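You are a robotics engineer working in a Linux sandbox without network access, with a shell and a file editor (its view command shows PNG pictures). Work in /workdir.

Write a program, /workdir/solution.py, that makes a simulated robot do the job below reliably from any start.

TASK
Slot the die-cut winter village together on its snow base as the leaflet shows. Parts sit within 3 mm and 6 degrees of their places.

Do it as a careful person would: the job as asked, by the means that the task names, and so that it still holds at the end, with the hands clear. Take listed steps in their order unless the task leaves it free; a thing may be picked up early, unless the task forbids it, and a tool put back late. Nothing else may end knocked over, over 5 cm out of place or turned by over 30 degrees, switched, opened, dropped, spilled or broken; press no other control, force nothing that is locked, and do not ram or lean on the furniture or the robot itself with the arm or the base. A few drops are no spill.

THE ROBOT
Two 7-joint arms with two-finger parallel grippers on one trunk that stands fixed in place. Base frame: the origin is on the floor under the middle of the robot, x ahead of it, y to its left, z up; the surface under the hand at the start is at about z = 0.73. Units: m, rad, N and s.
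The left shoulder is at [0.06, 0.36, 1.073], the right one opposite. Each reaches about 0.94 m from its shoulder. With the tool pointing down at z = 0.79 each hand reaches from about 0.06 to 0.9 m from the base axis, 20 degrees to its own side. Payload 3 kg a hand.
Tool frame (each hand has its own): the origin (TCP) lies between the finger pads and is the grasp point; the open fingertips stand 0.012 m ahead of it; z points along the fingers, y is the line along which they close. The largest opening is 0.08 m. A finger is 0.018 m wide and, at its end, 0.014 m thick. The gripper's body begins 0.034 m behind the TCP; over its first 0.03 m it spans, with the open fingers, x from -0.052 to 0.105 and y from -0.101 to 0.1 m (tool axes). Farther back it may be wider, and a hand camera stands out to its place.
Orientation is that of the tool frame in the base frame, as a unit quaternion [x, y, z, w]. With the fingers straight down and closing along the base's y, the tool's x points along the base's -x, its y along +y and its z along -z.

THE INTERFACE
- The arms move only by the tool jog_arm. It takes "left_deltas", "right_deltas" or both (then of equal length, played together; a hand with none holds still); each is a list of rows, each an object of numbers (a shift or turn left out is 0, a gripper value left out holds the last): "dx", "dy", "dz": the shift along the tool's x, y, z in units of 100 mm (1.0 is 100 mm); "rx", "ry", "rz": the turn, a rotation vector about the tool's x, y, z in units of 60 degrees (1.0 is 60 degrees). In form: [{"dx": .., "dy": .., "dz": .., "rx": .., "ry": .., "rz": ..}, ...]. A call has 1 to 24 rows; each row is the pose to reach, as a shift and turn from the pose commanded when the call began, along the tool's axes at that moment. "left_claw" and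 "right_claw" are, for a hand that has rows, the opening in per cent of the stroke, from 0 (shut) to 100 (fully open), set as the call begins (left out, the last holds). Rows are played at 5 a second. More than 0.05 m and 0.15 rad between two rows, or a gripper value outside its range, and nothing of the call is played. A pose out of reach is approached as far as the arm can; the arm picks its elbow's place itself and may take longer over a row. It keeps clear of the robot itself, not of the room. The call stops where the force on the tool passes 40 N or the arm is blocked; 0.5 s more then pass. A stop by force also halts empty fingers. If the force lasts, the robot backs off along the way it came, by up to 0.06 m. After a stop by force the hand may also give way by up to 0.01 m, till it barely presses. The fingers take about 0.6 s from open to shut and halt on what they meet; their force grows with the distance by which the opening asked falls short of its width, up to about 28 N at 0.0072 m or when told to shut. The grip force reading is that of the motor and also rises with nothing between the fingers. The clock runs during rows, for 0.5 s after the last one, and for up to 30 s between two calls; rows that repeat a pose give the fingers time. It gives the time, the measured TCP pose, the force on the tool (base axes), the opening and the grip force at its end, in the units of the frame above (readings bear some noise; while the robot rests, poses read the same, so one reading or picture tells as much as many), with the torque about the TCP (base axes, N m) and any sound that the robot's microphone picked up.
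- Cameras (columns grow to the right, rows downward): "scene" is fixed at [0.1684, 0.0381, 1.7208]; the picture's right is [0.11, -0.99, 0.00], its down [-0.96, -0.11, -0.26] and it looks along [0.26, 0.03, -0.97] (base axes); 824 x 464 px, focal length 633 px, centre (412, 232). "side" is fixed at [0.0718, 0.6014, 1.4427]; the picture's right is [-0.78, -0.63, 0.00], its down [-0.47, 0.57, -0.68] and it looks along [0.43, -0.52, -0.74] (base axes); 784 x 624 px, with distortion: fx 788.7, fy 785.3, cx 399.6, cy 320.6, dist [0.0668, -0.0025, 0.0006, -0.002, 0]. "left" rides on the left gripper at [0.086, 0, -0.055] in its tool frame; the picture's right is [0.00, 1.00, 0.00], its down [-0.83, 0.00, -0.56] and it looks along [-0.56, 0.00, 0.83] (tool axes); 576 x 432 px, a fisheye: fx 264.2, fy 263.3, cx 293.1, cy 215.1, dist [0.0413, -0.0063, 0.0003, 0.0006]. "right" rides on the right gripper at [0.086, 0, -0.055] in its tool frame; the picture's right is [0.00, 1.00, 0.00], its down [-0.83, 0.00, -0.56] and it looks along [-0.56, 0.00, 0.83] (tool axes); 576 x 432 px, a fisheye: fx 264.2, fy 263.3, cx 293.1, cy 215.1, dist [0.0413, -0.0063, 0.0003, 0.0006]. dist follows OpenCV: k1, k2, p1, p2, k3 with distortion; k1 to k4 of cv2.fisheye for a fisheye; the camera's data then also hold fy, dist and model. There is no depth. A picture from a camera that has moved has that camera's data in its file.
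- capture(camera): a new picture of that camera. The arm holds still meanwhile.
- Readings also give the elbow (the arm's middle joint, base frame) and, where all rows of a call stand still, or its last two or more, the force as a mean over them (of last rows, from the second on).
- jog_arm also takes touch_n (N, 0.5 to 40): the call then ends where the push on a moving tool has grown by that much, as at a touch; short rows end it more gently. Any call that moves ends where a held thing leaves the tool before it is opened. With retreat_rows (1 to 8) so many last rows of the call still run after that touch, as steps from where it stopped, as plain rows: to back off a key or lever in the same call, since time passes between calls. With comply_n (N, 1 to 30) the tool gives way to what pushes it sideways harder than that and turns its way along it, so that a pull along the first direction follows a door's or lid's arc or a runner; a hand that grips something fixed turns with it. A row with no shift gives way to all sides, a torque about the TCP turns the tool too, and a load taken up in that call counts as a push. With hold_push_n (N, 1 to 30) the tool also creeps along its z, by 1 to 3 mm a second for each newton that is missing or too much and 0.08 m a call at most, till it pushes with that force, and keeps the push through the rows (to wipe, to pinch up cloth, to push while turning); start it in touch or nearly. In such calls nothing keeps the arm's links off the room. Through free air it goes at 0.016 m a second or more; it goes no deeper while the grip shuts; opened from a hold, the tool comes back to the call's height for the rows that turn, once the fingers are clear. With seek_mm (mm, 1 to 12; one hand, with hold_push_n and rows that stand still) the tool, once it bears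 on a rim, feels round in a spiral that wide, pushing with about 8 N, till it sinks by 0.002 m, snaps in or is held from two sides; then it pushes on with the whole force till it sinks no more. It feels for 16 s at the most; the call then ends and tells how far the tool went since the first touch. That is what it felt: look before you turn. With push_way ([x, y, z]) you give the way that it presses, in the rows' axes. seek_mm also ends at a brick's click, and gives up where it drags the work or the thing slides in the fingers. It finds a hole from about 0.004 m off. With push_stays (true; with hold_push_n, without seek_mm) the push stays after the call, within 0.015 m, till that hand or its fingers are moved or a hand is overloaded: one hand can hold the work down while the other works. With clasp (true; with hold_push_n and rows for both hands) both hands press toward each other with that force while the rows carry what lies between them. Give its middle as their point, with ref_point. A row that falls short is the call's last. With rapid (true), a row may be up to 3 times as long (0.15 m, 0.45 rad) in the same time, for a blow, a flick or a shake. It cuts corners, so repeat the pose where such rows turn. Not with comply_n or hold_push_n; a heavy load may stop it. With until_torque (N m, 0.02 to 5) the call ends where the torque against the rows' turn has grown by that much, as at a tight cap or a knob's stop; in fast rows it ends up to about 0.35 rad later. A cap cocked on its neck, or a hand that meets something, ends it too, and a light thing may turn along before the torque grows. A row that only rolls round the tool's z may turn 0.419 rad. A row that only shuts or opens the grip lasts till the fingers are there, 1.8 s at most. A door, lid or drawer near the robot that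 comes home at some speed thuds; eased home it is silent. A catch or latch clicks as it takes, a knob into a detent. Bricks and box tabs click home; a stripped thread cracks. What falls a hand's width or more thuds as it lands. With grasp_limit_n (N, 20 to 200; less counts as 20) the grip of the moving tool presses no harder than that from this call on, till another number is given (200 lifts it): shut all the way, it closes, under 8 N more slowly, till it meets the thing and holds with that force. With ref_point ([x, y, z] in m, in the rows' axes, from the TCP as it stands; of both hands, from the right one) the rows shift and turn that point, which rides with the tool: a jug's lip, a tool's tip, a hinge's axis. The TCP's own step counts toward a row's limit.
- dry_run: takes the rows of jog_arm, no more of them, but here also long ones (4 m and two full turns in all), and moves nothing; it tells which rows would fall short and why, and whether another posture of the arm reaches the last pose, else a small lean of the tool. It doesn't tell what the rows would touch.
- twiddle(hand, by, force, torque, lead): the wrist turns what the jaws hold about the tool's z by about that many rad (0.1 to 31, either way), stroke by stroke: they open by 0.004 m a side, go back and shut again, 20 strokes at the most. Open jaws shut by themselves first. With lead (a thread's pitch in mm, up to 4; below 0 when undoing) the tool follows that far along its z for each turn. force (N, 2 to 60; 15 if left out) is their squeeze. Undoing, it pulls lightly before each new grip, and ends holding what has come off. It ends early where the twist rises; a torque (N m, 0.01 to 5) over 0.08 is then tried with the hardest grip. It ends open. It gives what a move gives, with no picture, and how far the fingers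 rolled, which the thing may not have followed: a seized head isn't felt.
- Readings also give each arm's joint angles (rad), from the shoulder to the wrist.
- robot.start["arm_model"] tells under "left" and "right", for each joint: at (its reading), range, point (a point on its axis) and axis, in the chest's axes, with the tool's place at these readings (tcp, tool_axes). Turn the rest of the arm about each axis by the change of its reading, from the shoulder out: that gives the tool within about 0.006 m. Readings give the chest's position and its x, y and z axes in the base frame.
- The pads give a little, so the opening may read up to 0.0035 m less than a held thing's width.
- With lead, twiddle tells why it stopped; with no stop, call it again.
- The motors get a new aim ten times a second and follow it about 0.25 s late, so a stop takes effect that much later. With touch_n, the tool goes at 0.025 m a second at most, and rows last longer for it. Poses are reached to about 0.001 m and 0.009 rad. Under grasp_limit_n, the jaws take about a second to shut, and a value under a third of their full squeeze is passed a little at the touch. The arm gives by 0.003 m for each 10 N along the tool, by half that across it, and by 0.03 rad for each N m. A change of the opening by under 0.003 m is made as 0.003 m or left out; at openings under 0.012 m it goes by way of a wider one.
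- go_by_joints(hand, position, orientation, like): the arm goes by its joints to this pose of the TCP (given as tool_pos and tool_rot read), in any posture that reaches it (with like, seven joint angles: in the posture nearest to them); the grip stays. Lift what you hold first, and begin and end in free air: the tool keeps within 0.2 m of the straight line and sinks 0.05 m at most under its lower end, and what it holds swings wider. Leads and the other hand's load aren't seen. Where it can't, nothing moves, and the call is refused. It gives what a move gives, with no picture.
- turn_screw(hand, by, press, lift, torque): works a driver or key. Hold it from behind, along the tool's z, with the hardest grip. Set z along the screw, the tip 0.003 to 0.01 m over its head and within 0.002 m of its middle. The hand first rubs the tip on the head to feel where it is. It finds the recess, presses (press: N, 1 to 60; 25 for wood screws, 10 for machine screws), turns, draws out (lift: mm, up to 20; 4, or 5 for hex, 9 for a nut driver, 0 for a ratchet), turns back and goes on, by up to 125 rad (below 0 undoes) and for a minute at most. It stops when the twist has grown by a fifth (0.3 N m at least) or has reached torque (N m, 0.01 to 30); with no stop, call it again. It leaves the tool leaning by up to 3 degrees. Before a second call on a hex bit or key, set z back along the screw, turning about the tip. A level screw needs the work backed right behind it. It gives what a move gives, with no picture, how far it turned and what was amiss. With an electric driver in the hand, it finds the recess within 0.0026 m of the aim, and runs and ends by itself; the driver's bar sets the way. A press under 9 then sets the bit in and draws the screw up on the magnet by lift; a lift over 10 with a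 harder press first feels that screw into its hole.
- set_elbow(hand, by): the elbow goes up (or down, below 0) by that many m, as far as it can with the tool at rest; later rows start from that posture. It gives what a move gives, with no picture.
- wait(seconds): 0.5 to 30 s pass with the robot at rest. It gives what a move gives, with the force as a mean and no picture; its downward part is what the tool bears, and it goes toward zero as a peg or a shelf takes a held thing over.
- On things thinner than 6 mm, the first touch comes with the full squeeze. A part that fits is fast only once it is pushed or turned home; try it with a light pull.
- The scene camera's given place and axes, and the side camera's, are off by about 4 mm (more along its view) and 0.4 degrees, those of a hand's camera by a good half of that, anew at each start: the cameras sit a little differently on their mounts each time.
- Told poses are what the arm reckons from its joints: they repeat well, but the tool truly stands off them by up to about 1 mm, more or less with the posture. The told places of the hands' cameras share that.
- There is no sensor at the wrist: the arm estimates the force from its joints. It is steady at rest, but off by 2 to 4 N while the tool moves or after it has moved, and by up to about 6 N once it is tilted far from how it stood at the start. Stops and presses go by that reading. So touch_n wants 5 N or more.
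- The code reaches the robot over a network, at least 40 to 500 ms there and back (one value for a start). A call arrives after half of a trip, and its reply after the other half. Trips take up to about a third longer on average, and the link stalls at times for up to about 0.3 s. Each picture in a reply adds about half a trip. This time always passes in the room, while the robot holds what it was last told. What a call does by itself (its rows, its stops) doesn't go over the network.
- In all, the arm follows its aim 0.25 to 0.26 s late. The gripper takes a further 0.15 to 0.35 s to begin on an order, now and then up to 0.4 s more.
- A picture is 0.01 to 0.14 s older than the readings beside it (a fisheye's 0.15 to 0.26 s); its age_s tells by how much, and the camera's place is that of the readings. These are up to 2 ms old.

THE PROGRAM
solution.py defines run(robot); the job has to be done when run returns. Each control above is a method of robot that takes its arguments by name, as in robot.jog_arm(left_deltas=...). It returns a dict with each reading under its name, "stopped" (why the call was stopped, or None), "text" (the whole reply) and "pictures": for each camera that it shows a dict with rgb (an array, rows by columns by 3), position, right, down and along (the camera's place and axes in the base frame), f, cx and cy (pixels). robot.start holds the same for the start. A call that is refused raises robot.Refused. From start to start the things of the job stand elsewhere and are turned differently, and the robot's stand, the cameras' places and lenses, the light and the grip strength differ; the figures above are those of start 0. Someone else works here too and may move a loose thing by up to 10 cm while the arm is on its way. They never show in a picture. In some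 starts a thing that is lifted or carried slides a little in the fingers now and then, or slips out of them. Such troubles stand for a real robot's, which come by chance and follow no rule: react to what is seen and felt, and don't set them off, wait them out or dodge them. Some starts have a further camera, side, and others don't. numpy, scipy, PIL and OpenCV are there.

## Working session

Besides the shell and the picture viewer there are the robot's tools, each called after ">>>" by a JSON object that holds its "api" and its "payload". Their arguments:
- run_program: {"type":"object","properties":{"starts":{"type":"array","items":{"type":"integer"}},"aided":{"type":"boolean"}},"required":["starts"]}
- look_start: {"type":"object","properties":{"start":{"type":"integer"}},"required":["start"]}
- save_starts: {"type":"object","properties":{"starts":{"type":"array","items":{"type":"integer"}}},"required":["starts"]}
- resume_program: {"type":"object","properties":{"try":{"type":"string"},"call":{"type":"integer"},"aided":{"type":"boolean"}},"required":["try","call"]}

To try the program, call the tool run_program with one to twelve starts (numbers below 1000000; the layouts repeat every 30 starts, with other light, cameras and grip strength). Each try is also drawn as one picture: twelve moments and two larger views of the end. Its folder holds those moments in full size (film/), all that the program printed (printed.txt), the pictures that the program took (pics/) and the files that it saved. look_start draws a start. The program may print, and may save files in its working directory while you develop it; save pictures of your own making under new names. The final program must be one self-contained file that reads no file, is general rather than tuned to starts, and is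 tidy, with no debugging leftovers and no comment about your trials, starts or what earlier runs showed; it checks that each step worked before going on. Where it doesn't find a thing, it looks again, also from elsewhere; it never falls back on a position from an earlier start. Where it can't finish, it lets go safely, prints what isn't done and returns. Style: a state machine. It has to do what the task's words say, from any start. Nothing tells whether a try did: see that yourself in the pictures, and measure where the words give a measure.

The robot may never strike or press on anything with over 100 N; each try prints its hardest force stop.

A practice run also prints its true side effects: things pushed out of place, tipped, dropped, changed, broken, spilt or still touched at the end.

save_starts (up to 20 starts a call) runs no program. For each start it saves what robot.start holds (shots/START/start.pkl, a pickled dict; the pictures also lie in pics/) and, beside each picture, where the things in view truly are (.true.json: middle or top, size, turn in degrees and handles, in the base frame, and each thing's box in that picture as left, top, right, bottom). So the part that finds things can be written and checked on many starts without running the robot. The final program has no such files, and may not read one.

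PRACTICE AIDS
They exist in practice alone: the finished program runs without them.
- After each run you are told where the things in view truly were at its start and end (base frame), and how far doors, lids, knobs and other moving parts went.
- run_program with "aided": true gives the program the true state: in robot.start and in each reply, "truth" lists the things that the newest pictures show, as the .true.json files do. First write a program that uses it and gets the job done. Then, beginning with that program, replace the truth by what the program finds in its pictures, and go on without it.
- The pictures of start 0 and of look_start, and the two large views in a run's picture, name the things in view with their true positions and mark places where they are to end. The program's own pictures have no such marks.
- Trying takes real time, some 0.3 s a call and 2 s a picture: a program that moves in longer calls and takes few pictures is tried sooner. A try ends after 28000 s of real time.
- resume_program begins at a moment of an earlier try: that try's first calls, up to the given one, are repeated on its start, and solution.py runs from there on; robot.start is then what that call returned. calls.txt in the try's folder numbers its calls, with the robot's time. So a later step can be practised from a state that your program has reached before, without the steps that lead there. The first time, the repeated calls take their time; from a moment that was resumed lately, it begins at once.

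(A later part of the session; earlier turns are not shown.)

```bash
cd /workdir && cat src/i_grips.py src/z_dev.py
```

```text
# ---------------------------------------------------------------- ways to take a piece

@dataclass(eq=False)
class Grip:
    """The tool's pose in a piece's frame, the span between the fingers, their opening before, and how good it is."""
    hold: Pose
    span: float = BOARD
    opening: float = 20.0
    merit: float = 0.0
    usual: bool = False     # whether the piece can be slotted in like this
    rough: bool = False     # whether the piece will shift as the fingers shut, so that its hold is not known


def both_ways(grip):
    return grip, replace(grip, hold=HALF_TURN @ grip.hold)


def camera_ahead(grip):
    """The same grip, told so that the hand's camera lies toward the piece's y axis."""
    return max(both_ways(grip), key=lambda way: way.hold.R[1, 0])


def pivoted(grip, degrees):
    """The hold after the piece has turned between the fingertips."""
    return grip.hold @ Pose([0, 0, FINGERTIP], turn('y', degrees)) @ Pose([0, 0, -FINGERTIP])


def hand_shape(opening):
    """The hand as boxes in the tool's frame, in millimetres. They run back to the wrist, so they cover its approach."""
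    inner = opening / 2
    finger = [(-9, 9, inner, inner + 15.3, 12), (-10, 10, inner, inner + 21, -3), (-11, 11, inner, inner + 27, -13)]
    parts = [*finger, *[(x0, x1, -y1, -y0, z) for x0, x1, y0, y1, z in finger],
             (-31, 31, -100, 100, -34), (-52, 0, -14, 14, -42), (0, 105, -26, 26, -40), (-60, 60, -60, 60, -115)]
    return [(np.array([x0, y0, -250]), np.array([x1, y1, z])) for x0, x1, y0, y1, z in parts]


@lru_cache(maxsize=None)
def hand_cloud(opening):
    """Points over the front part of the hand."""
    return np.concatenate([grid(np.linspace(low[0], high[0], 9), np.linspace(low[1], high[1], 15),
                                high[2] - np.array([0, 5, 10, 20, 35, 50, 70]))
                           for low, high in hand_shape(opening)]) * MM


def clearance(tool, opening, points):
    """The gap between the hand and the nearest of some points, in millimetres."""
    local = tool.inverse()(points) / MM
    local = local[local[:, 2] < 32]
    return min(np.maximum(low - local, local - high).max(1).min(initial=20) for low, high in hand_shape(opening))


def face_grips(kind):
    """Grips on a board's two faces, from all round its outline."""
    points = cloud(kind)
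    for lean, offset in itertools.product(range(0, 360, 15), (0, -0.5, 0.5)):
        frame = Pose(R=turn('x', lean)) @ Pose(np.array([0, offset * kind.half, 0]) * MM)
        frame = frame.shifted(kind.middle)
        local = frame.inverse()(points * MM) / MM
        band = local[np.abs(local[:, 1]) < 9, 2]
        if len(band) and (band > band.max() - 13).sum() > 30:
            for yaw, opening in itertools.product((90, -90), (20, 11)):
                yield Grip(frame @ Pose(UP * (band.max() - 1) * MM, turn('z', yaw) @ DOWN), BOARD, opening, 4 + opening / 10)


def edge_grips(kind):
    """Pinches with the fingertips on two opposite edges of a board, the hand over the face that its x axis leaves."""
    points = cloud(kind, 1)
    along, up = np.eye(3)[1:]
    spans = [((0, 0, h), along, 2 * points[np.abs(points[:, 2] - h) < 1.2, 1].max(), 0)
             for h in np.arange(1, kind.height - 12, 5)]
    spans += [((0, at, -5), along, length, -1.5) for at, length in kind.tabs]
    spans += [((0, 0, (kind.height - TAB_DEPTH) / 2), up, kind.height + TAB_DEPTH, -1)]
    leans = [(0, 0), (0, -6), (0, 6), *[(sign * lean, sign * 8) for lean in (12, 24, 36, 48, 60) for sign in (1, -1)]]
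    for (middle, axis, span, merit), (lean, shift), way, depth in itertools.product(spans, leans, (1, -1), (2.5, 8)):
        square = np.array([np.cross(axis * way, (-1, 0, 0)), axis * way, (-1, 0, 0)]).T
        hold = Pose((np.array(middle) - (depth, 0, 0)) * MM, square @ turn('y', lean)) @ Pose([shift * MM, 0, -FINGERTIP])
        if span < STROKE - 10 and clearance(hold, span + 1, points * MM) > 0:
            yield Grip(hold, span, span + 9, merit + depth / 3 - abs(lean) / 20 - abs(shift) / 12)


@lru_cache(maxsize=None)
def spare_grips(kind):
    if kind is ROOF:
        return [replace(grip, hold=panel @ grip.hold) for panel in PANELS for grip in face_grips(PANEL)]
    return [*face_grips(kind), *edge_grips(kind)]


def rough_grips(kind, pose):
    """Grips from above across whatever part of a piece comes between the fingers, with the hand turned any way."""
    points = pose(cloud(kind) * MM)
    for yaw, lean, aside in itertools.product(range(0, 360, 15), range(-36, 37, 12), (0, -9, 9, -18, 18)):
        frame = Pose(pose(kind.middle), turn('z', yaw) @ DOWN @ turn('y', lean)) @ Pose([aside * MM, 0, 0])
        local = frame.inverse()(points) / MM
        band = local[np.abs(local[:, 0]) < 10]
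        if len(band) > 20:
            depth = min(band[:, 2].max() + 2, band[:, 2].min() + 12)
            across = band[band[:, 2] < depth + 2, 1]
            tips = frame @ Pose(np.array([0, (across.min() + across.max()) / 2, depth]) * MM)
            span, merit = np.ptp(across), -6 - abs(aside) / 6 - np.ptp(across) / 30
            if span < STROKE - 10:
                yield Grip(pose.inverse() @ tips @ Pose([0, 0, -FINGERTIP]), span, span + 9, merit, rough=True)


def hand_over_looks(giving, taking):
    """The poses, in the piece's frame, from which the taking hand looks at the face that the giving one leaves free."""
    free, way = math.copysign(1, giving.hold.R[0, 2]), math.copysign(1, taking.hold.R[1, 0])
    return [eye_pose(np.array([free * x, way * y, z]), (0, way)) for x, y, z in ((0.13, 0.02, 0.14), (0.08, 0.06, 0.18))]


def hands_apart(giving, taking):
    """The least gap between the two hands during a hand-over."""
    opening = round(giving.span + 9)
    return min(min(clearance(giving.hold, opening, hold(hand_cloud(taking.opening))),
                   clearance(hold, taking.opening, giving.hold(hand_cloud(opening))))
               for hold in (taking.hold, *hand_over_looks(giving, taking)))


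def presentation(giver, giving, taking):
    """The pose in which to show a piece: both hands on it come from above, the giving one leaning to its own side."""
    one, other = -giving.hold.R[:, 2], -taking.hold.R[:, 2]
    lateral = unit(one - other) * giver.side
    up = one + other if angle(one, other) < 170 else taking.hold.R[:, 0]
    up = unit(up - (up @ lateral) * lateral)
    turned = np.array([np.cross(lateral, up), lateral, up])
    x, y, z = giver.base.p
    return Pose([max(x - 0.11, 0.44), y / 2, z + TRAVEL] - turned @ giving.hold.p, turned)


# ======== development logging (not part of the final file)
import builtins, pickle, time, traceback
_f = open('out.txt', 'w')
_S = dict(n=0, pic=0, t=0, truth=None, log=[])
def print(*a):
    if not str(a[0]).startswith('Not done'): builtins.print('[%d p%d %.0fs]' % (_S['n'], _S['pic'], _S['t']), *a, file=_f, flush=True)
def _r(v, k=1000, d=1): return np.round(np.asarray(v) * k, d).tolist()
class _Proxy:
    def __init__(s, r): s.r = r; s.start = r.start; s.Refused = r.Refused
    def __getattr__(s, name):
        def call(**kw):
            _S['n'] += 1
            try: o = getattr(s.r, name)(**kw)
            except s.r.Refused as e:
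                print('REFUSED', name, str(e)[:300]); raise
            if name == 'capture':
                _S['pic'] += 1
                if o.get('truth') is not None: _S['truth'] = o['truth']
            else: _S['t'] = o['t']
            _S['log'].append((_S['n'], name, {k: v for k, v in kw.items() if 'deltas' not in k}, {k: v for k, v in o.items() if k not in ('pictures', 'arm_model')}))
            if o.get('stopped') and 'as was asked' not in o['stopped']: print('STOP', o['stopped'][:150])
            for l in o['text'].split('\n'):
                if 'heard' in l or 'leant' in l or 'out of reach' in l: print('TEXT', l[:190])
            if 'right_elbow' in o and _S.get('job') and _S['job'].right.base is not None and o['right_elbow'][1] - _S['job'].right.base.p[1] < -0.475: print('ELBOW', _r(o['right_elbow'][1] - _S['job'].right.base.p[1]), o['right_tool_pos'], o['right_joint angles'])
            return o
        return call
def _wrap(owner, name, after, before=None):
    old = getattr(owner, name) if not isinstance(owner, dict) else owner[name]
    def new(*a, **k):
        b = before(*a, **k) if before else None
        o = old(*a, **k); after(o, b, *a, **k); return o
    if isinstance(owner, dict): owner[name] = new
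    else: setattr(owner, name, new)
def _q(a):
    o = [l for l in _S['log'] if l[1] != 'capture'][-1][3]
    return 'q%s elb%s' % (_r(o[a.name + '_joint angles'], 1, 2), _r(o[a.name + '_elbow'], 1, 2))
def _last(a, key): return [l for l in _S['log'] if l[1] != 'capture'][-1][3][a.name + '_' + key]
_wrap(globals(), 'calibrate', lambda o, b, *a: print('cal', _r(o[0].p), _r(rotvec(o[0].R)), _r(o[1].p), _r(rotvec(o[1].R), 57.3, 2), round(o[2], 2)))
_wrap(Arm, 'swing', lambda o, b, a, g: np.linalg.norm(a.pose.p - g.p) > .002 and print('  swing', a.name, _r(g.p, 1, 2), 'err', _r(a.pose.p - g.p), _q(a)))
_wrap(Arm, 'feel', lambda o, b, a, *g, **k: o and print('  feel', o, 'rest', _r(a.pose.p - g[-1].p), 'F', _last(a, 'wrist_force'), 'w', round(a.width, 1)))
_wrap(Job, 'track_base', lambda o, b, j, *a: print('  track', j.arm.base is not b, _r((b.inverse() @ j.arm.base).p[:2], d=2), round(j.arm.base.yaw - b.yaw, 2), _S.get('fb')), lambda j, *a: j.arm.base)
_wrap(globals(), 'fit_edges', lambda o, b, v, *a, **k: _S.update(fb=[(len(m.edges), len(e), *np.count_nonzero(m.edges[:, 1, :2], axis=0).tolist()) for m, (_, e) in zip(o[1], v)]))
_wrap(globals(), 'fit_piece', lambda o, b, *a, **k: _S.update(fp=(round(o[0], 2), round(float(o[2]), 2))))
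_wrap(globals(), 'fit_roof', lambda o, b, *a, **k: _S.update(fp=(round(float(o[0]), 2), _S['fb'])))
_wrap(Job, 'survey', lambda o, b, j: print('survey', len(j.pieces), 'min', round(min([p.score for p in j.pieces] + [1]), 2), [k.name for k in j.missing()], [(_r(p.pose.p[:2], d=0), round(float(p.score), 2)) for p in j.pieces if p.kind is ROOF]))
_wrap(Job, 'locate', lambda o, b, j: print('locate', j.place, j.arm.name, o.name, _S['fp'], 'moved', _r((j.piece.pose.p - b.p)[:2]), 'yaw', round(j.piece.pose.yaw, 1), *([_r(j.piece.pose.p), _r(j.piece.pose.R[:2, 2], 57, 0)] if j.piece.kind is ROOF else [])), lambda j: j.piece.pose)
_wrap(Job, 'grasp', lambda o, b, j: print('  grasp w', round(j.arm.width, 1), 'hold', _r(j.grip.hold.p), 'F', _last(j.arm, 'wrist_force'), _q(j.arm)))
_wrap(Arm, 'wiggle', lambda o, b, a, g: print('  WIGGLE'))
_wrap(Job, 'adjust', lambda o, b, j: print('ADJUST', j.place))
_wrap(Job, 'put_down', lambda o, b, j: print('PUT_DOWN', j.place))
def _true(j, pose):
    k = j.place.kind; m = pose(k.middle - UP * (4.25 * MM if k.tabs else 0))
    c = [t for t in _S['truth'] or [] if k.name.split()[-1] in t['name']]
    t = min(c, key=lambda t: np.linalg.norm(t['centre'] - m), default=None)
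    return ('err', _r(m - t['centre']), t['yaw'], t['tilt']) if t else ()
_wrap(Job, 'measure', lambda o, b, j, p: print('  measure', round(o[0], 2), _r(o[1](j.place.kind.middle), d=0), 'n', _r(o[1].R[:, 0], 1, 2), 'up', _r(o[1].R[:, 2], 1, 2), *_true(j, o[1])))
_wrap(Job, 'sight', lambda o, b, *a: o[0] < .75 and print('  sight', round(o[0], 2), o[1] and _r(o[1].p, 1, 2)))
_wrap(globals(), 'refine', lambda o, b, *a: _S.update(fp=round(o[0], 2)))
_wrap(Job, 'plan_pick_up', lambda o, b, j: print('PLAN', j.place, o[0].name, 'span', round(o[1].span, 1), 'hold', _r(o[1].hold.p, d=0), _r(o[1].hold.R[:, 2], 1, 1), 'lean', round(angle((j.piece.pose @ o[1].hold).R[:, 2], -UP)), 'gap', round(hands_apart(o[1], j.taking), 1) if o[2] is State.HAND_OVER else o[2].name, 'ROUGH' * o[1].rough), lambda j: pickle.dump(dict(place=PLACES.index(j.place), piece=(j.piece.pose.p, j.piece.pose.R), pieces=[(p.kind.name, p.pose.p, p.pose.R) for p in j.pieces], racks=[(p.kind.name, p.pose.p, p.pose.R) for p in j.racks], base=(j.arm.base.p, j.arm.base.R), start={k: v for k, v in j.robot.start.items() if k != 'pictures'}), open('plan%03d.pkl' % _S['n'], 'wb')))
_wrap(Arm, 'take', lambda o, b, a, p, g: (g.merit != 15 or a is not _S['job'].arm) and print('  take', a.name, 'w', round(a.width, 1), _r(o.hold.p - g.hold.p), 'F', _last(a, 'wrist_force'), _S.get('fp'), *_true(_S['job'], p)))
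_wrap(Job, 'sink', lambda o, b, j, g, *a: print('  sink' if o < j.place.guided else '  MISS', _r(j.arm.pose.p - g.p)))
_wrap(Job, 'inspect', lambda o, b, j, p: print('  inspect', p, _S['fp'], _r(o[1].p), _r(rotvec(o[1].R), 57.3), 'mid', _r(o[1]([0, 0, p.kind.height / 2000]) - [0, 0, p.kind.height / 2000])))
_wrap(Arm, 'swing', lambda o, b, a, g: b > .02 and print('  POSTURE', round(b, 2), a.name, _r(g.p, 1, 2), _q(a)), lambda a, g: a.posture(a.reachable(g))[1])
RANDOM = dict(n=0, among=range(18), salt=0)
def run(robot):
    t = time.process_time()
    rng = np.random.default_rng(int(abs(robot.start['left_tool_pos'][0] * 1e4 + robot.start['right_tool_pos'][1] * 1e7)) + RANDOM['salt'])
    for k in rng.choice(list(RANDOM['among']), RANDOM['n'], replace=False): DROPS[int(k)] = float(rng.uniform(0, 1))
    print('drops', DROPS)
    try:
        job = _S['job'] = Job(_Proxy(robot)); job.run()
    except Exception:
        print(traceback.format_exc()); builtins.print('EXC', traceback.format_exc()[-600:])
    print('cpu', round(time.process_time() - t))
    pickle.dump(_S['log'], open('log.pkl', 'wb'))


DROPS = {}
_carry = Job.carry
def carry(self):
    k = PLACES.index(self.place)
    if DROPS.get(k) is not None and self.grip:
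        f = DROPS.pop(k); arm, place, hold = self.arm, self.place, self.grip.hold
        goal = self.seat(place) @ hold
        points, way = arm.base(self.occupied()), np.linspace(arm.aim.p[:2], goal.p[:2], 60)
        near = np.linalg.norm(points[:, None, :2] - way, axis=2).min(1) < (place.kind.half + 16) * MM
        height = points[near, 2].max(initial=arm.base.p[2] + 0.025) + (14 + TAB_DEPTH) * MM + hold.p[2]
        arm.move(arm.aim.at_height(height))
        P = arm.path([goal.at_height(height)], 0.03); n = max(int(f * len(P)) - 2, 0)
        if n: arm.play(P[:n])
        arm.play([arm.reachable(p) for p in P[n:n + 5]], opening=12)
        print('DROP', k, place, _r(arm.pose.p, 1, 3))
        self.expect_held()
    return _carry(self)
Job.carry = carry
```

```bash
cd /workdir && sed -n 1,330p src/j_job.py
```

```text
# ---------------------------------------------------------------- the job

BASE_HEIGHT = 0.757     # first guess only: it is measured by touch
ATTEMPTS = 15           # for each place
CALIBRATION = ((-0.03, 0.07, 0), (0.02, 0, 0), (0, 0, 90), (-0.03, 0, 170), (-0.03, 0.06, 90))
SURVEY = (((-0.1, 0.35, 0.26), (0.07, 0.34, 0.22)), ((-0.13, 0.12, 0.24),),
          ((-0.17, 0.41, 0.24), (0.0, 0.3, 0.2), (-0.04, 0.22, 0.22)))
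AREAS = grid((-0.14, 0.04), (-0.1, 0.1, -0.3, 0.3), [0])
LOOKOUTS = ((-0.07, 0.1, 0.24), (0.08, 0.09, 0.23), (0, 0.19, 0.22), (-0.13, 0.04, 0.21), (0, -0.02, 0.22))
CLOSE_UPS = ((-0.07, 0.03, 0.175), (0, 0.1, 0.175), (0.07, 0.03, 0.175))
NUDGES = ((0, 0), (1.2, 0), (-1.2, 0), (0, 2), (0, -2), (2.2, 0), (-2.2, 0), (1, 2), (-1, -2), (-1, 2), (1, -2),
          (0, 1), (0, -1), (0, 3.5), (0, -3.5))


class State(Enum):
    FIND_BASE = auto()
    CALIBRATE = auto()
    SURVEY = auto()
    CHOOSE = auto()
    LOCATE = auto()
    GRASP = auto()
    CARRY = auto()
    INSERT = auto()
    RELEASE = auto()
    CHECK = auto()
    ADJUST = auto()
    REVIEW = auto()
    BACK_OFF = auto()
    PUT_DOWN = auto()
    SEARCH = auto()
    PICK_UP = auto()
    HAND_OVER = auto()
    FINISH = auto()


@dataclass(eq=False)
class Piece:
    """A piece that has been seen, with its pose in the base's frame."""
    kind: Kind
    pose: Pose
    score: float = 1.0


class Job:
    """The state machine: each state is a method that returns the next state."""

    def __init__(self, robot):
        self.robot = robot
        self.left, self.right = Arm(robot, 'left'), Arm(robot, 'right')
        self.arm = self.right           # the working arm
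        self.pieces = []                # seen beside the base
        self.racks = []                 # where boards have been seen standing
        self.done = []                  # places that are filled
        self.unreviewed = [place for place in PLACES if place.kind in (BACKDROP, ROOF)][::-1]
        self.tries = Counter()
        self.place = self.piece = None  # being worked on
        self.grip = None                # on the piece that the working hand holds
        self.taking = None              # the grip in which the other hand is to take it over
        self.lost = []                  # points, in the base's frame, near which to search for that piece
        self.failed = []                # tool poses that did not get hold of it

    def run(self):
        state = State.FIND_BASE
        while state is not State.FINISH:
            try:
                state = getattr(self, state.name.lower())()
            except Trouble as trouble:
                print(f'{state.name}: {trouble}')
                self.tries[self.place] += 1
                state = State.BACK_OFF if self.tries[self.place] < ATTEMPTS + 3 else State.FINISH
        self.finish()

    # ---- moving about

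    def other(self, arm):
        return self.left if arm is self.right else self.right

    def use(self, arm):
        """Makes one arm the working one, with the other parked."""
        self.other(arm).park()
        self.arm = arm
        return arm

    def handier(self, point, may_cross=True):
        """The arm on a point's side or, where the point lies too close under that shoulder, the other one."""
        near, far = (self.left, self.right) if point[1] > 0 else (self.right, self.left)
        point = near.base(point)
        return far if may_cross and near.distance(point) < 0.33 and far.distance(point) < 0.78 else near

    def travel(self, goal):
        """Takes the empty working hand over everything to a pose, in a fresh posture."""
        self.arm.go_over(goal)
        self.arm.move(goal, opening=20)

    def lookout(self, point, offset):
        """A pose of the working hand that has its camera at an offset from a point, as far as the arm reaches."""
        arm = self.arm
        goal = eye_pose(arm.base(point + np.multiply(offset, (1, arm.side, 1))), (0, arm.side))
        excess = max(arm.distance(goal.p) - 0.72, 0)
        return goal.shifted([max(0.36 - goal.p[0], 0), 0, 0] + unit(arm.pivots[0] - goal.p) * (excess, excess, 0))

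    # ---- looking

    def standing(self, without=None):
        """Kind and pose of all that is known to stand on the base or beside it, as the working arm sees it."""
        things = [thing for thing in self.done + self.pieces if thing is not without]
        return [(thing.kind, self.arm.base @ thing.pose) for thing in things]

    def obstacles(self, without=None):
        return self.arm.boxes() + [bounds(kind, pose) for kind, pose in self.standing(without)]

    def occupied(self):
        """Points all over the base's rim and what is known to stand on or beside it, in the base's frame."""
        things = [thing.pose(cloud(thing.kind, 3) * MM) for thing in self.done + self.pieces]
        return np.concatenate([base_edges(PLACES)[:, 0], *things])

    def visible_edges(self, picture, base, boxes):
        edges = base_edges(self.done)
        points = base(edges[:, 0])
        return edges[picture.shows(picture.project(points)) & ~hidden(points, picture.pose.p, boxes)]

    def track_base(self, picture, boxes):
        """Refines the working arm's estimate of the base, if the picture shows enough edges that run each way."""
        edges = self.visible_edges(picture, self.arm.base, boxes)
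        if len(edges) > 50:
            base, (match,) = fit_edges([(picture, edges)], self.arm.base, LEVEL, (4, 2), self.arm.bleed)
            each_way = np.count_nonzero(match.edges[:, 1, :2], axis=0)
            if each_way.sum() > 0.5 * len(edges) and each_way.min() > 14:
                self.arm.base = base

    def note_pieces(self, picture):
        """Adds what a picture shows to the list of pieces, keeping the better of two sightings at one spot."""
        base, boxes = self.arm.base, self.arm.boxes()
        seen = [(score, kind, pose) for score, kind, pose in search_roofs(picture, base)
                if score > 0.67 and np.linalg.norm(pose.p - picture.pose.p) < 0.38]
        for _, kind, pose in search_racks(picture, base, BOARDS):
            score, pose, share = fit_piece([(picture, boxes)], kind, pose, (3, 4), kind.sunk)
            if score > 0.66 and share > 0.6:
                seen.append((score, kind, pose))
        for score, kind, pose in seen:
            pose = base.inverse() @ pose
            rivals = [piece for piece in self.pieces if np.linalg.norm((piece.pose.p - pose.p)[:2]) < 0.035]
            if not on_base(pose.p) and all(score > piece.score for piece in rivals):
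                self.pieces = [piece for piece in self.pieces if piece not in rivals] + [Piece(kind, pose, score)]

    def missing(self):
        """The kinds of which fewer pieces have been found than places are open."""
        wanted = [place.kind for place in PLACES if place not in self.done]
        found = [piece.kind for piece in self.pieces]
        return {kind for kind in wanted if wanted.count(kind) > found.count(kind)}

    def inspect(self, place):
        """Looks at a place: (how well its piece is recognised there, the piece's pose in the frame of its seat)."""
        arm = self.arm
        seat = self.seat(place)
        away = arm.base.R @ ([0, arm.side * 0.085, 0] if place.crosswise else [-0.085, 0, 0])
        eye = seat([0, 0.05, 0]) + away * (place.kind is not ROOF)
        goal = eye_pose(eye, seat.R[:, 1]).at_height(arm.base.p[2] + 0.125)
        arm.move(arm.aim.at_height(max(goal.p[2], arm.aim.p[2])), goal)
        picture = arm.look()
        self.track_base(picture, self.obstacles())
        seat = self.seat(place)
        if place.kind is ROOF:
            score, seen = fit_roof([picture], seat, seated=True)
        else:
            free = (1, 4) if place.kind is BACKDROP else (0, 1, 4, 5)
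            score, seen, _ = max((fit_piece([(picture, self.obstacles(place))], place.kind, seat.raised(lift * MM), free)
                                  for lift in np.arange(0, place.guided, 5)), key=first)
        return score, seat.inverse() @ seen

    def sight(self, views, spot):
        """The likeliest sighting of the lost piece near a point: (score, pose)."""
        base, kind = self.arm.base, self.place.kind
        ground = base @ Pose(spot - UP * MAT_DROP / 2 * MM)
        if kind is ROOF:
            found = search_fallen_roof([picture for picture, _ in views], ground, 130, base(self.occupied()))
        else:
            found = search_fallen(*views[-1], kind, ground)
        return max(found, key=first, default=(0, None))

    def measure(self, guess):
        """Measures the fallen piece from three sides: (score, pose)."""
        arm, kind = self.arm, self.place.kind
        spot = arm.base.inverse()(guess(kind.middle)) * (1, 1, 0)
        views = []
        for offset in CLOSE_UPS:
            arm.move(self.lookout(spot, offset))
            views.append((arm.look(), self.obstacles()))
        if kind is ROOF:
            return max(self.sight(views, spot), refine(views, kind, [guess]), key=first)
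        return fit_fallen(views, kind, arm.base @ Pose(spot - UP * MAT_DROP / 2 * MM), guess)

    # ---- handling

    def seat(self, place):
        """A place's pose, its y axis toward the side on which the working hand's camera rides there."""
        way = [-1, 0, 0] if place.crosswise else [0, place.camera_side(self.arm.side), 0]
        return self.arm.base @ facing(place.pose, way)

    def usual_grip(self, arm):
        """The grip with which an arm slots the piece in."""
        place = self.place
        lean = place.lean * np.sign(place.y * place.camera_side(arm.side))
        hold = Pose([0, place.aside * MM, place.grip * MM], turn('x', -lean) @ turn('z', -90) @ DOWN)
        return Grip(hold, merit=15, usual=True)

    def expect_held(self):
        if not self.arm.holds(self.grip.span):
            raise Trouble(f'the {self.place.kind.name} is no longer held')

    def lift(self):
        self.arm.play(self.arm.path([self.arm.aim.raised(0.012)], pace=4 * MM))
        self.expect_held()

    def sink(self, goal):
        """Lowers the held piece by feel, wiggling a tab that catches in its slot; returns how high it stays, in mm."""
        arm, caught = self.arm, TAB_DEPTH + 0.3
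        while True:
            arm.feel(goal.raised(-2.5 * MM))
            self.expect_held()
            height = (arm.pose.p[2] - goal.p[2]) / MM
            if not (self.place.kind.tabs and 2.5 < height < caught - 1.2):
                return height
            caught = height
            arm.wiggle(goal.raised((height - 2.5) * MM))

    def lower(self, nudges):
        """Lowers the held piece into its seat; where it lands beside its slot, tries again a little to each side.

        Tabs that meet the base too early show that the piece has slid in the fingers, and by how much.
        """
        arm, place, slid = self.arm, self.place, False
        waiting = list(nudges)
        while waiting:
            across, along = waiting.pop(0)
            goal = self.seat(place) @ Pose([across * MM, along * MM, 0]) @ self.grip.hold
            arm.move(goal.at_height(arm.aim.p[2]))
            height = self.sink(goal)
            if height < place.guided:
                return True
            arm.move(arm.aim.raised((TAB_DEPTH + 3) * MM), pace=6 * MM)
            if place.kind.tabs and height > TAB_DEPTH + 2 and not slid:
                self.grip.hold = self.grip.hold.raised((height - TAB_DEPTH) * MM)
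                waiting, slid = list(nudges), True
        return False

    def let_go(self, opening):
        """Takes the load off, opens in two steps so that the piece can't tip, and draws the fingers off it."""
        arm, span = self.arm, self.grip.span
        self.grip = None
        arm.play([arm.aim.at_height(arm.pose.p[2])] * 2)
        arm.grip(span + LOOSE - BOARD)
        if opening > LOOSE:
            arm.grip(span + opening - BOARD)
        arm.move(arm.aim.raised(0.022), pace=6 * MM)

    def surroundings(self, spot):
        """Points on all that stands round a spot, and a little under the tops of the mat, the racks and the base."""
        floor = grid(np.arange(-135, 136, 3), np.arange(-135, 136, 3), [0.0]) + spot / MM * (1, 1, 0)
        floor[:, 2] = -MAT_DROP
        blocks = [(piece.pose.p[:2] / MM, (RACK / 2, max(piece.kind.half + 10, 43)), -RACK_DROP) for piece in self.racks]
        blocks += [(np.multiply(BASE_SIZE, signs) / 2 - np.multiply(signs, 5), (13, 13), -RACK_DROP)
                   for signs in itertools.product((-1, 1), repeat=2)]
        for middle, half, top in (*blocks, ((0, 0), np.divide(BASE_SIZE, 2), 0)):
            floor[(np.abs(floor[:, :2] - middle) < half).all(1), 2] = top
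        things = self.occupied()
        return np.concatenate([(floor - UP * 6) * MM, things[things[:, 2] > 0]])

    def pick_up_options(self):
        """The grips on the fallen piece that touch nothing else, each with an arm, the best first."""
        kind, pose = self.piece.kind, self.piece.pose
        points, own = self.surroundings(pose(kind.middle)), pose(cloud(kind) * MM)
        arms = (self.left, self.right)
        grips = [(grip, [arm]) for arm in arms for grip in both_ways(self.usual_grip(arm))]
        rated = []
        for grip, able in grips + [(grip, arms) for grip in (*spare_grips(kind), *rough_grips(kind, pose))]:
            tool = pose @ grip.hold
            lean = angle(tool.R[:, 2], -UP)
            if lean > 55:
                continue
            gap = min(clearance(tool, grip.opening, points), clearance(tool, grip.opening, own) + 1,
                      clearance(tool, grip.span / 2 if grip.rough else grip.span, points))
            repeats = sum(np.linalg.norm(tool.p - old.p) < 0.008 and angle(tool.R[:, 1], old.R[:, 1]) < 30
                          for old in self.failed)
            for arm in able:
                distance = arm.distance(arm.base(tool.p))
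                if gap > 0.8 and distance < 0.8:
                    flaws = lean / 15 + 20 * max(distance - 0.6, 0) + 4 * repeats
                    rated.append((grip.merit + min(gap, 5) - flaws, arm, grip))
        return [option[1:] for option in sorted(rated, key=first, reverse=True)]

    def take_over_grip(self, giver, giving):
        """The grip in which the other hand can take the piece from one that holds it so, if there is any."""
        taker = self.other(giver)
        for taking in sorted(both_ways(self.usual_grip(taker)), key=partial(hands_apart, giving), reverse=True):
            if hands_apart(giving, taking) > 2:
                shown, holds = presentation(giver, giving, taking), (taking.hold, *hand_over_looks(giving, taking))
                if giver.reaches(shown @ giving.hold) and all(taker.reaches(shown @ hold) for hold in holds):
                    return taking
        return None

    def plan_pick_up(self):
        """How to take the fallen piece: (arm, grip, the state that follows).

        Best is the usual grip, next one from which the other hand can take the piece over. Failing both, any grip
        will do to move the piece to where there is more room.
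        """
        fallback = None
        for arm, grip in self.pick_up_options():
            placer = arm if grip.usual else self.other(arm)
            onward = not grip.rough and placer.distance(placer.base(self.place.pose.p)) < 0.81
            if onward and not grip.usual:
                onward = self.taking = self.take_over_grip(arm, grip)
            if (onward or not fallback) and arm.reaches(arm.base @ self.piece.pose @ grip.hold):
                if onward:
                    return arm, grip, State.CARRY if grip.usual else State.HAND_OVER
                fallback = arm, grip, State.PUT_DOWN
        if not fallback:
            raise Trouble(f'the fingers cannot get at the fallen {self.piece.kind.name}')
        return fallback

    # ---- states: getting ready

    def find_base(self):
        score, base = max((search_base(Picture(data), BASE_HEIGHT) for data in self.robot.start['pictures'].values()),
                          key=first)
        for arm in (self.left, self.right):
            if score < 0.6:
```

```bash
cd /workdir && sed -n 330,610p src/j_job.py
```

```text
            if score < 0.6:
                arm.move(Pose([0.5, arm.side * 0.2, 1.1], DOWN))
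                score, base = search_base(arm.look(), BASE_HEIGHT)
        if score < 0.6:
            print('The snow base was not found.')
            return State.FINISH
        self.left.base = self.right.base = base
        return State.CALIBRATE

    def calibrate(self):
        """One hand at a time looks at the base with its wrist at several turns and feels its height."""
        arm = self.use(self.right if self.right.bleed is None else self.left)
        views = []
        for x, y, yaw in CALIBRATION:
            goal = arm.base @ Pose([x, y * arm.side, 0.125], turn('z', -arm.side * yaw) @ DOWN)
            if views:
                arm.move(goal)
            else:
                self.travel(goal)
            picture = arm.look()
            _, guess = search_base(picture, arm.base.p[2])
            edges = self.visible_edges(picture, guess, arm.boxes())
            base, (match,) = fit_edges([(picture, edges)], guess, ANY, (8, 4, 2, 2))
            if len(match.edges) < 0.5 * len(edges):
                raise Trouble('the base does not look as it should')
            views.append((picture, match))
        base = flat_pose(*base.p, base.yaw)
        spot = base @ Pose([-0.042, arm.side * 0.06, FINGERTIP], turn('z', -arm.side * 90) @ DOWN)
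        arm.move(spot.raised(0.018), opening=14)
        if not arm.feel(spot.raised(-0.017), pace=1.5 * MM):
            raise Trouble('the base was not felt')
        top = arm.pose.p[2] - FINGERTIP
        arm.move(spot.raised(0.1))
        arm.mount, base, arm.bleed = calibrate(views, base, top)
        arm.base = flat_pose(*base.p, base.yaw)
        return State.CALIBRATE if arm is self.right else State.SURVEY

    def survey(self):
        """Looks over the mat from one spot after another until a piece is known for every open place."""
        for spots in SURVEY:
            for arm in (self.arm, self.other(self.arm)):
                for x, y, z in spots:
                    if self.missing():
                        self.use(arm)
                        goal = eye_pose(arm.base([x, arm.side * y, z]), (0, arm.side))
                        self.travel(goal.shifted([max(0.4 - goal.p[0], 0), 0, 0]))
                        self.note_pieces(arm.look())
        self.racks += [piece for piece in self.pieces if piece.kind is not ROOF]
        return State.CHOOSE

    # ---- states: placing a piece

    def choose(self):
        """Takes up the next open place in the leaflet's order, with the nearest piece and the handier arm."""
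        self.place = next((place for place in PLACES if place not in self.done), None)
        if self.place is None:
            return State.REVIEW
        if self.tries[self.place] >= ATTEMPTS:
            return State.FINISH
        pieces = [piece for piece in self.pieces if piece.kind is self.place.kind]
        if not pieces and not self.lost:
            self.tries[self.place] += ATTEMPTS // 2
            self.lost = list(AREAS)
        if self.lost:
            return State.SEARCH
        self.piece = min(pieces, key=lambda piece: np.linalg.norm(piece.pose.p - self.place.pose.p))
        self.use(self.handier(self.piece.pose([0, 0, WRIST + 0.04]), may_cross=self.piece.kind is ROOF))
        return State.LOCATE

    def locate(self):
        """Measures the piece from close by, with the wrist turned as it will be for the grasp."""
        arm, piece = self.arm, self.piece
        pose = arm.base @ piece.pose
        if piece.kind is ROOF:
            way = np.array([-0.6, arm.side, 0])
            ridge = facing(pose, way).R[:, 1]
            self.travel(eye_pose(pose.raised(0.23).p + ridge * 0.04, ridge))
            picture = arm.look()
            score, _, pose = max(search_roofs(picture, arm.base, near=pose.p), key=first, default=(0, ROOF, pose))
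            if score > 0.55:
                pose = facing(pose, way)
                arm.move(pose @ self.usual_grip(arm).hold.raised(0.065))
                score, pose = fit_roof([arm.look(), picture], pose)
            found = score > 0.55
        else:
            pose = facing(pose, [0, arm.side, 0])
            toward_middle = arm.base.R[:, 0] * (0.08 if piece.pose.p[0] < -0.03 else -0.08)
            self.travel(eye_pose(pose([0, 0.05, 0.18]) + toward_middle, pose.R[:, 1]))
            score, pose, _ = fit_piece([(arm.look(), self.obstacles(piece))], piece.kind, pose, LEVEL, piece.kind.sunk)
            found = score > 0.68
        if not found:
            self.pieces.remove(piece)
            self.lost = [piece.pose.p]
            raise Trouble(f'the {piece.kind.name} is not where it was')
        piece.pose = arm.base.inverse() @ pose
        return State.GRASP

    def grasp(self):
        self.grip = self.arm.take(self.arm.base @ self.piece.pose, self.usual_grip(self.arm))
        self.pieces.remove(self.piece)
        self.lift()
        return State.CARRY

    def carry(self):
        """Lifts the held piece just over all that stands near its way and takes it over its place."""
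        arm, place, hold = self.arm, self.place, self.grip.hold
        goal = (self.seat(place) @ hold).shifted(arm.base.R[:, 0] * place.detour * MM)
        if angle(arm.aim.R[:, 0], goal.R[:, 0]) > 130:
            arm.go_over(goal, loaded=True)
        points, way = arm.base(self.occupied()), np.linspace(arm.aim.p[:2], goal.p[:2], 60)
        near = np.linalg.norm(points[:, None, :2] - way, axis=2).min(1) < (place.kind.half + 16) * MM
        height = points[near, 2].max(initial=arm.base.p[2] + 0.025) + (14 + TAB_DEPTH) * MM + hold.p[2]
        arm.move(arm.aim.at_height(height), goal.at_height(height))
        self.expect_held()
        return State.INSERT

    def insert(self):
        """Measures the base once more from just over the place, and slots the piece in."""
        arm, place = self.arm, self.place
        detour = arm.base.R[:, 0] * place.detour * MM
        arm.move((self.seat(place) @ self.grip.hold).shifted(detour).raised((place.entry + 11) * MM), pace=0.015)
        held = bounds(place.kind, (arm.pose @ self.grip.hold.inverse()).raised(-TAB_DEPTH * MM))
        self.track_base(arm.look(), self.obstacles() + [held])
        if place.detour and arm.feel((self.seat(place) @ self.grip.hold).shifted(detour).raised(0.018), pace=3 * MM):
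            raise Trouble(f'the {place.kind.name} met something on its way down')
        if not self.lower([(across, along) for across, along in NUDGES if not (across and place.kind is STARRED)]):
            raise Trouble(f'the {place.kind.name} does not go in')
        return State.RELEASE

    def release(self):
        if self.place not in self.done:
            self.done.append(self.place)
        self.lost, self.failed = [], []
        self.let_go(self.place.opening)
        return State.CHECK

    def check(self):
        """Looks whether the piece sits as it should. The backdrop's lean counts once nothing can brush it any more."""
        place = self.place
        score, error = self.inspect(place)
        if score < 0.6:
            self.done.remove(place)
            self.lost = [place.pose.p]
            raise Trouble(f'the {place} is not there')
        off = np.linalg.norm(error(place.kind.middle) - place.kind.middle) / MM
        turned = math.degrees(np.linalg.norm(rotvec(error.R)))
        strict = place.kind is ROOF or (place.kind is BACKDROP and len(self.done) == len(PLACES))
        if off < (1.8 if strict else 3.5) and turned < (3.5 if strict else 5.5):
            return State.CHOOSE
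        self.tries[place] += 2
        if self.tries[place] >= ATTEMPTS:
            print(f'The {place} still seems {off:.1f} mm and {turned:.1f} degrees off.')
            return State.CHOOSE
        self.piece = Piece(place.kind, self.arm.base.inverse() @ self.seat(place) @ error)
        return State.ADJUST

    def adjust(self):
        """Takes a badly seated piece again: a roof is set anew, a board is stood upright and pressed home."""
        arm, place = self.arm, self.place
        pose, seat, grip = arm.base @ self.piece.pose, self.seat(place), self.usual_grip(arm)
        if place.kind is ROOF:
            self.grip = arm.take(pose, grip)
            self.done.remove(place)
            self.lift()
            return State.CARRY
        grip.opening = 20 if place.kind is BACKDROP else place.opening
        self.grip = arm.take(seat.at_height(pose.p[2]), grip)
        self.sink(seat @ self.grip.hold)
        return State.RELEASE

    def review(self):
        """Checks once more the pieces that later work may have shifted."""
        if not self.unreviewed:
            return State.FINISH
        self.place = self.unreviewed.pop(0)
        return State.CHECK

    # ---- states: after a mishap

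    def back_off(self):
        """Frees the hand. A piece that it still holds is put down, and one that it has lost is searched for."""
        arm = self.arm
        if self.grip and self.place not in self.done:
            if arm.holds(self.grip.span):
                return State.PUT_DOWN
            self.lost = [arm.base.inverse()(arm.pose.p)]
        self.grip = None
        arm.grip(min(max(arm.width + 6, 12), STROKE))
        if arm.base is None:
            return State.FIND_BASE
        arm.rise_to(arm.base.p[2] + 0.13)
        return State.CALIBRATE if self.left.bleed is None else State.CHOOSE

    def put_down(self):
        """Sets the held piece down on the emptiest spot in front of the base, to be taken afresh."""
        arm = self.arm
        spots = [spot for spot in grid([-0.135], np.linspace(-0.08, 0.08, 5), [0]) if arm.distance(arm.base(spot)) > 0.35]
        spot = max(spots, key=lambda spot: min([np.linalg.norm(piece.pose.p - spot) for piece in self.pieces] + [0.15]))
        goal = arm.base @ Pose(spot, DOWN)
        arm.go_over(goal, loaded=True)
        arm.move(goal.raised(0.12))
        arm.feel(goal, pace=4 * MM)
        self.lost = [spot]
        self.let_go(20)
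        return State.CHOOSE

    def search(self):
        """Looks for the lost piece from one side after another, and measures it from close by."""
        kind, spot = self.place.kind, self.lost[0] * (1, 1, 0)
        arm = self.use(self.handier(spot))
        views = []
        for offset in LOOKOUTS:
            self.travel(self.lookout(spot, offset))
            views.append((arm.look(), self.obstacles()))
            score, pose = self.sight(views, spot)
            if score > 0.65:
                score, pose = self.measure(pose)
            if score > 0.72:
                self.piece = Piece(kind, at_rest(kind, arm.base.inverse() @ pose), score)
                self.lost = [self.piece.pose(kind.middle)]
                return State.PICK_UP
        del self.lost[0]
        return State.CHOOSE

    def pick_up(self):
        """Takes the fallen piece in the best grip that there is room for."""
        arm, grip, onward = self.plan_pick_up()
        self.failed.append(self.piece.pose @ grip.hold)
        pose = self.use(arm).base @ self.piece.pose
        arm.go_over(pose @ grip.hold)
        self.grip = arm.take(pose, grip)
        self.lift()
        if onward is State.CARRY:
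            self.grip = camera_ahead(self.grip)
            arm.go_over(self.seat(self.place) @ self.grip.hold, loaded=True)
        return onward

    def hand_over(self):
        """One hand shows the piece to the other, which measures it there and takes it in the usual grip."""
        giver, taker, giving, kind = self.arm, self.other(self.arm), self.grip, self.place.kind
        shown = presentation(giver, giving, self.taking)
        apart = np.array([0, giver.side * 0.14, 0])
        looks = [shown @ look for look in hand_over_looks(giving, self.taking)]
        giver.go_over((shown @ giving.hold).shifted(apart), loaded=True)
        taker.swing(looks[0].shifted(-apart))
        try:
            giver.move(shown @ giving.hold)
            self.expect_held()
            views = []
            for look in looks:
                taker.move(look, opening=20)
                views.append((taker.look(), taker.boxes() + giver.boxes()))
            guesses = [giver.pose @ pivoted(giving, by).inverse() for by in (0, -12, 12, -25, 25)]
            score, pose = refine(views, kind, guesses)
            if score < 0.6:
                raise Trouble(f'the {kind.name} is not seen in the {giver.name} hand')
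            taker.move(pose @ self.taking.hold @ Pose([0, 0, -0.06]))
            self.grip = camera_ahead(taker.take(pose, self.taking))
        except Trouble:
            taker.withdraw(30)
            raise
        self.arm = taker
        giver.withdraw(giving.span + 9)
        self.expect_held()
        taker.go_over(self.seat(self.place) @ self.grip.hold, loaded=True)
        return State.CARRY

    def finish(self):
        for arm in (self.arm, self.other(self.arm)):
            with suppress(Trouble):
                arm.park()
        for place in PLACES:
            if place not in self.done:
                print(f'Not done: {place}')


def run(robot):
    Job(robot).run()
```

```bash
cd /workdir && cat off.py v.sh t_roof.py; ls runs | tail -30
```

```text
from core import *
import json,glob,re,pickle,ast
def files(run): return sorted(f for f in glob.glob(f'runs/{run}/pics/*.png') if not f.split('/')[-1].startswith('000_'))
def cals(run):
    out={}
    for side,l in zip(('right','left'),[l for l in open(f'runs/{run}/out.txt') if '] cal ' in l]):
        a,b,c,d=[np.array(ast.literal_eval(x)) for x in re.findall(r'\[[^\]]*,[^\]]*\]',l)]
        out[side]=(Pose(a*MM,rotation(b*MM)),flat_pose(*c*MM,d[2]))
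    return out
def pic(run,n):
    f=files(run)[n-1];side='left' if 'left' in f else 'right';m,b=cals(run)[side]
    d=json.load(open(f[:-4]+'.json'));d['rgb']=cv2.imread(f)[...,::-1]
    p=Picture(d,m);p.side=side;p.base=b;p.file=f
    return p
def show(p):return np.ascontiguousarray(p.rgb[...,::-1].astype(np.uint8))
#!/bin/bash
# v.sh run-glob : the eventful lines of the logs
for d in runs/$1; do echo "== $d"; grep -v 'track\| feel\|grasp w\|  sink\|locate\|  inspect\| cal \|WIGGLE\|heard: thud\|survey\|  swing' $d/out.txt | awk '/MISS/{m++; if(m>2)next} !/MISS/{if(m>2)print "   ...",m,"misses"; m=0} {print}' | cut -c1-${2:-170} | head -${3:-45}; done
from off import *
import time,sys
PANEL_LENGTH = math.hypot(ROOF_SPAN, RIDGE)
PANEL = Kind('roof panel', box(ROOF.half, 0, PANEL_LENGTH), WHITE, [])
_P = Pose(UP * RIDGE * MM, turn('y', 90 + math.degrees(math.atan2(RIDGE, ROOF_SPAN))))
PANELS = (_P, HALF_TURN @ _P)
CHIMNEY_MIDDLE = UP * (RIDGE + ROOF.height) / 2 * MM

def brickness(colour):
    return np.exp(-(((colour - (4.6, 0.38, -0.35)) / (0.7, 0.17, 0.22)) ** 2).sum(-1))

@lru_cache(maxsize=None)
def roof_probes(margin):
    """Triples of points across a roof's rims, in its frame: outside, inside and further in. The chimney's come last."""
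    def rims(pose, half, low, high, count, steps):
        spread = np.linspace(-0.7, 0.7, count)
        marks = [((0, half * t, high), UP) for t in spread]
        marks += [((0, half * end, (high + low + (high - low) * t) / 2), (0, end, 0)) for end in (1, -1) for t in spread]
        return [pose((point + np.outer(steps, out)) * MM) for point, out in marks]
    probes = [probe for panel in PANELS for probe in rims(panel, PANEL.half, 0, PANEL.height, 4, margin * np.array([1, -1, -3]))]
    return np.array(probes + rims(Pose(), CHIMNEY, RIDGE, ROOF.height, 2, [margin, -min(margin,3), -6]))

def rate_roofs(pictures, turns, chimneys, margin):
    probes = roof_probes(margin) - CHIMNEY_MIDDLE
    points = chimneys[:, None, None] + np.einsum('nij,pkj->npki', turns, probes)
    rims, bricks, counts = 0, 0, 0
    for picture in pictures:
        uv=picture.project(points)
        out, inside, further = np.moveaxis(picture.sample(picture.smooth if margin>2 else picture.colour, uv), 2, 0)
        eye = np.einsum('nji,nj->ni', turns, picture.pose.p - chimneys) + CHIMNEY_MIDDLE
        open_view = np.abs(eye[:, 0]) * RIDGE / ROOF_SPAN + eye[:, 2] - RIDGE * MM > 0
        step, noise = (np.tanh(np.linalg.norm(inside - other, axis=-1) / 0.08) for other in (out, further))
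        white = np.exp(-((inside - opponent(WHITE))[..., 1:] ** 2).sum(-1) / 0.3 ** 2)
        rims += (white * (1.2 + step - noise) - 1)[:, :-6].mean(1)
        bricks += ((brickness(inside) + brickness(further)) / 2 - brickness(out))[:, -6:].mean(1) * open_view
        counts += open_view
    return (rims / len(pictures) + bricks / np.maximum(counts, 2)) / 2

def chimney_spots(pictures, ground, reach, taken):
    axis = np.arange(-reach, reach + 1, 3)
    heights = np.arange(0, 100, 3)
    points = ground(grid(axis, axis, heights) * MM)
    votes = []
    for picture in pictures:
        uv = picture.project(points)
        votes.append(picture.sample(cv2.GaussianBlur(brickness(picture.colour).astype(np.float32), (0, 0), 1.5), uv) * picture.shows(uv))
    votes = np.sort(votes, 0)[::-1]
    score = (votes[1:].sum(0)/ (len(pictures)-1)).reshape(len(axis), len(axis), -1)
    peaks = np.flatnonzero((score == maximum_filter(score, 7)) & (score > 0.04))
    peaks=[k for k in peaks[np.argsort(-score.ravel()[peaks])] if np.linalg.norm(taken-points[k],axis=1).min()>.007][:12]
    return points[peaks],score.ravel()[peaks]

TURNS = Rotation.random(2500, random_state=0).as_matrix()
def settle(pictures, turns, chimneys, margins):
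    rng = np.random.default_rng(0)
    for margin in margins:
        scores = rate_roofs(pictures, turns, chimneys, margin)
        best = np.argsort(-scores)[:12]
        result = float(scores[best[0]]), Pose(chimneys[best[0]], turns[best[0]]) @ Pose(-CHIMNEY_MIDDLE)
        jitter = rng.normal(0, margin, (300, 6)) * np.linspace(0,1,300)[:,None]
        parents = np.resize(best, 300)
        turns, chimneys = turns[parents] @ rotation(jitter[:, :3] / 35), chimneys[parents] + jitter[:, 3:] * 0.6*MM
    return result

def find(pictures,ground,reach,taken):
    spots,sc=chimney_spots(pictures,ground,reach,taken);out=[]
    for spot,s in zip(spots,sc):
        r=settle(pictures,TURNS,np.tile(spot,(len(TURNS),1)),(5,5,4,4,3,3,2,2,1.5,1.5,1.5))
        print('  ',np.round(spot*1000),round(s,2),round(r[0],2),np.round(r[1](CHIMNEY_MIDDLE)*1000),r[1].R[:,2].round(2));out.append(r)
    return max(out,key=first)
def draw(p,pose):
    im=cv2.resize(show(p),None,fx=2,fy=2)
    shapes=[pn(np.array([(0,*q) for q in PANEL.outline])*MM) for pn in PANELS]+[np.array([(0,*q) for q in box(CHIMNEY,RIDGE,ROOF.height)])*MM]
    for s in shapes: cv2.polylines(im,[np.round((p.project(pose(s))*2+.5)*16).astype(np.int32)],True,(255,0,255),1,cv2.LINE_AA,4)
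    c=(p.project(pose(ROOF.middle))*2).astype(int);im=cv2.copyMakeBorder(im,150,150,150,150,0)
    return im[c[1]+30:c[1]+270,c[0]+30:c[0]+270]
if __name__=='__main__':
    rows=[]
    for run in ('022_start3','022_start10'):
        l=[l for l in open(f'runs/{run}/out.txt') if 'DROP roof' in l][0];n=int(re.search(r' p(\d+)',l).group(1))+1
        spot=ast.literal_eval(l[l.rindex('['):])
        P=[pic(run,k) for k in range(n,n+3)];t=time.time()
        taken=np.concatenate([(P[0].base@q.pose)(cloud(q.kind,3)*MM) for q in PLACES[:11 if run=='022_start10' else 10]]);s,pose=find(P,Pose([*spot[:2],.748]),130,taken);print(run,s,time.time()-t)
        rows.append(np.hstack([draw(p,pose) for p in (P*2)[:5]]))
    cv2.imwrite('/tmp/a.png',np.vstack(rows))
013_start5
014_start4
015_start0
015_start10
015_start2
015_start5
016_start36
016_start38
016_start39
016_start41
016_start42
016_start43
016_start44
016_start45
017_start36
018_start36
019_start36
020_start41
021_start2
021_start36
021_start38
021_start43
021_start44
021_start7
022_start0
022_start1
022_start10
022_start16
022_start27
022_start3
```

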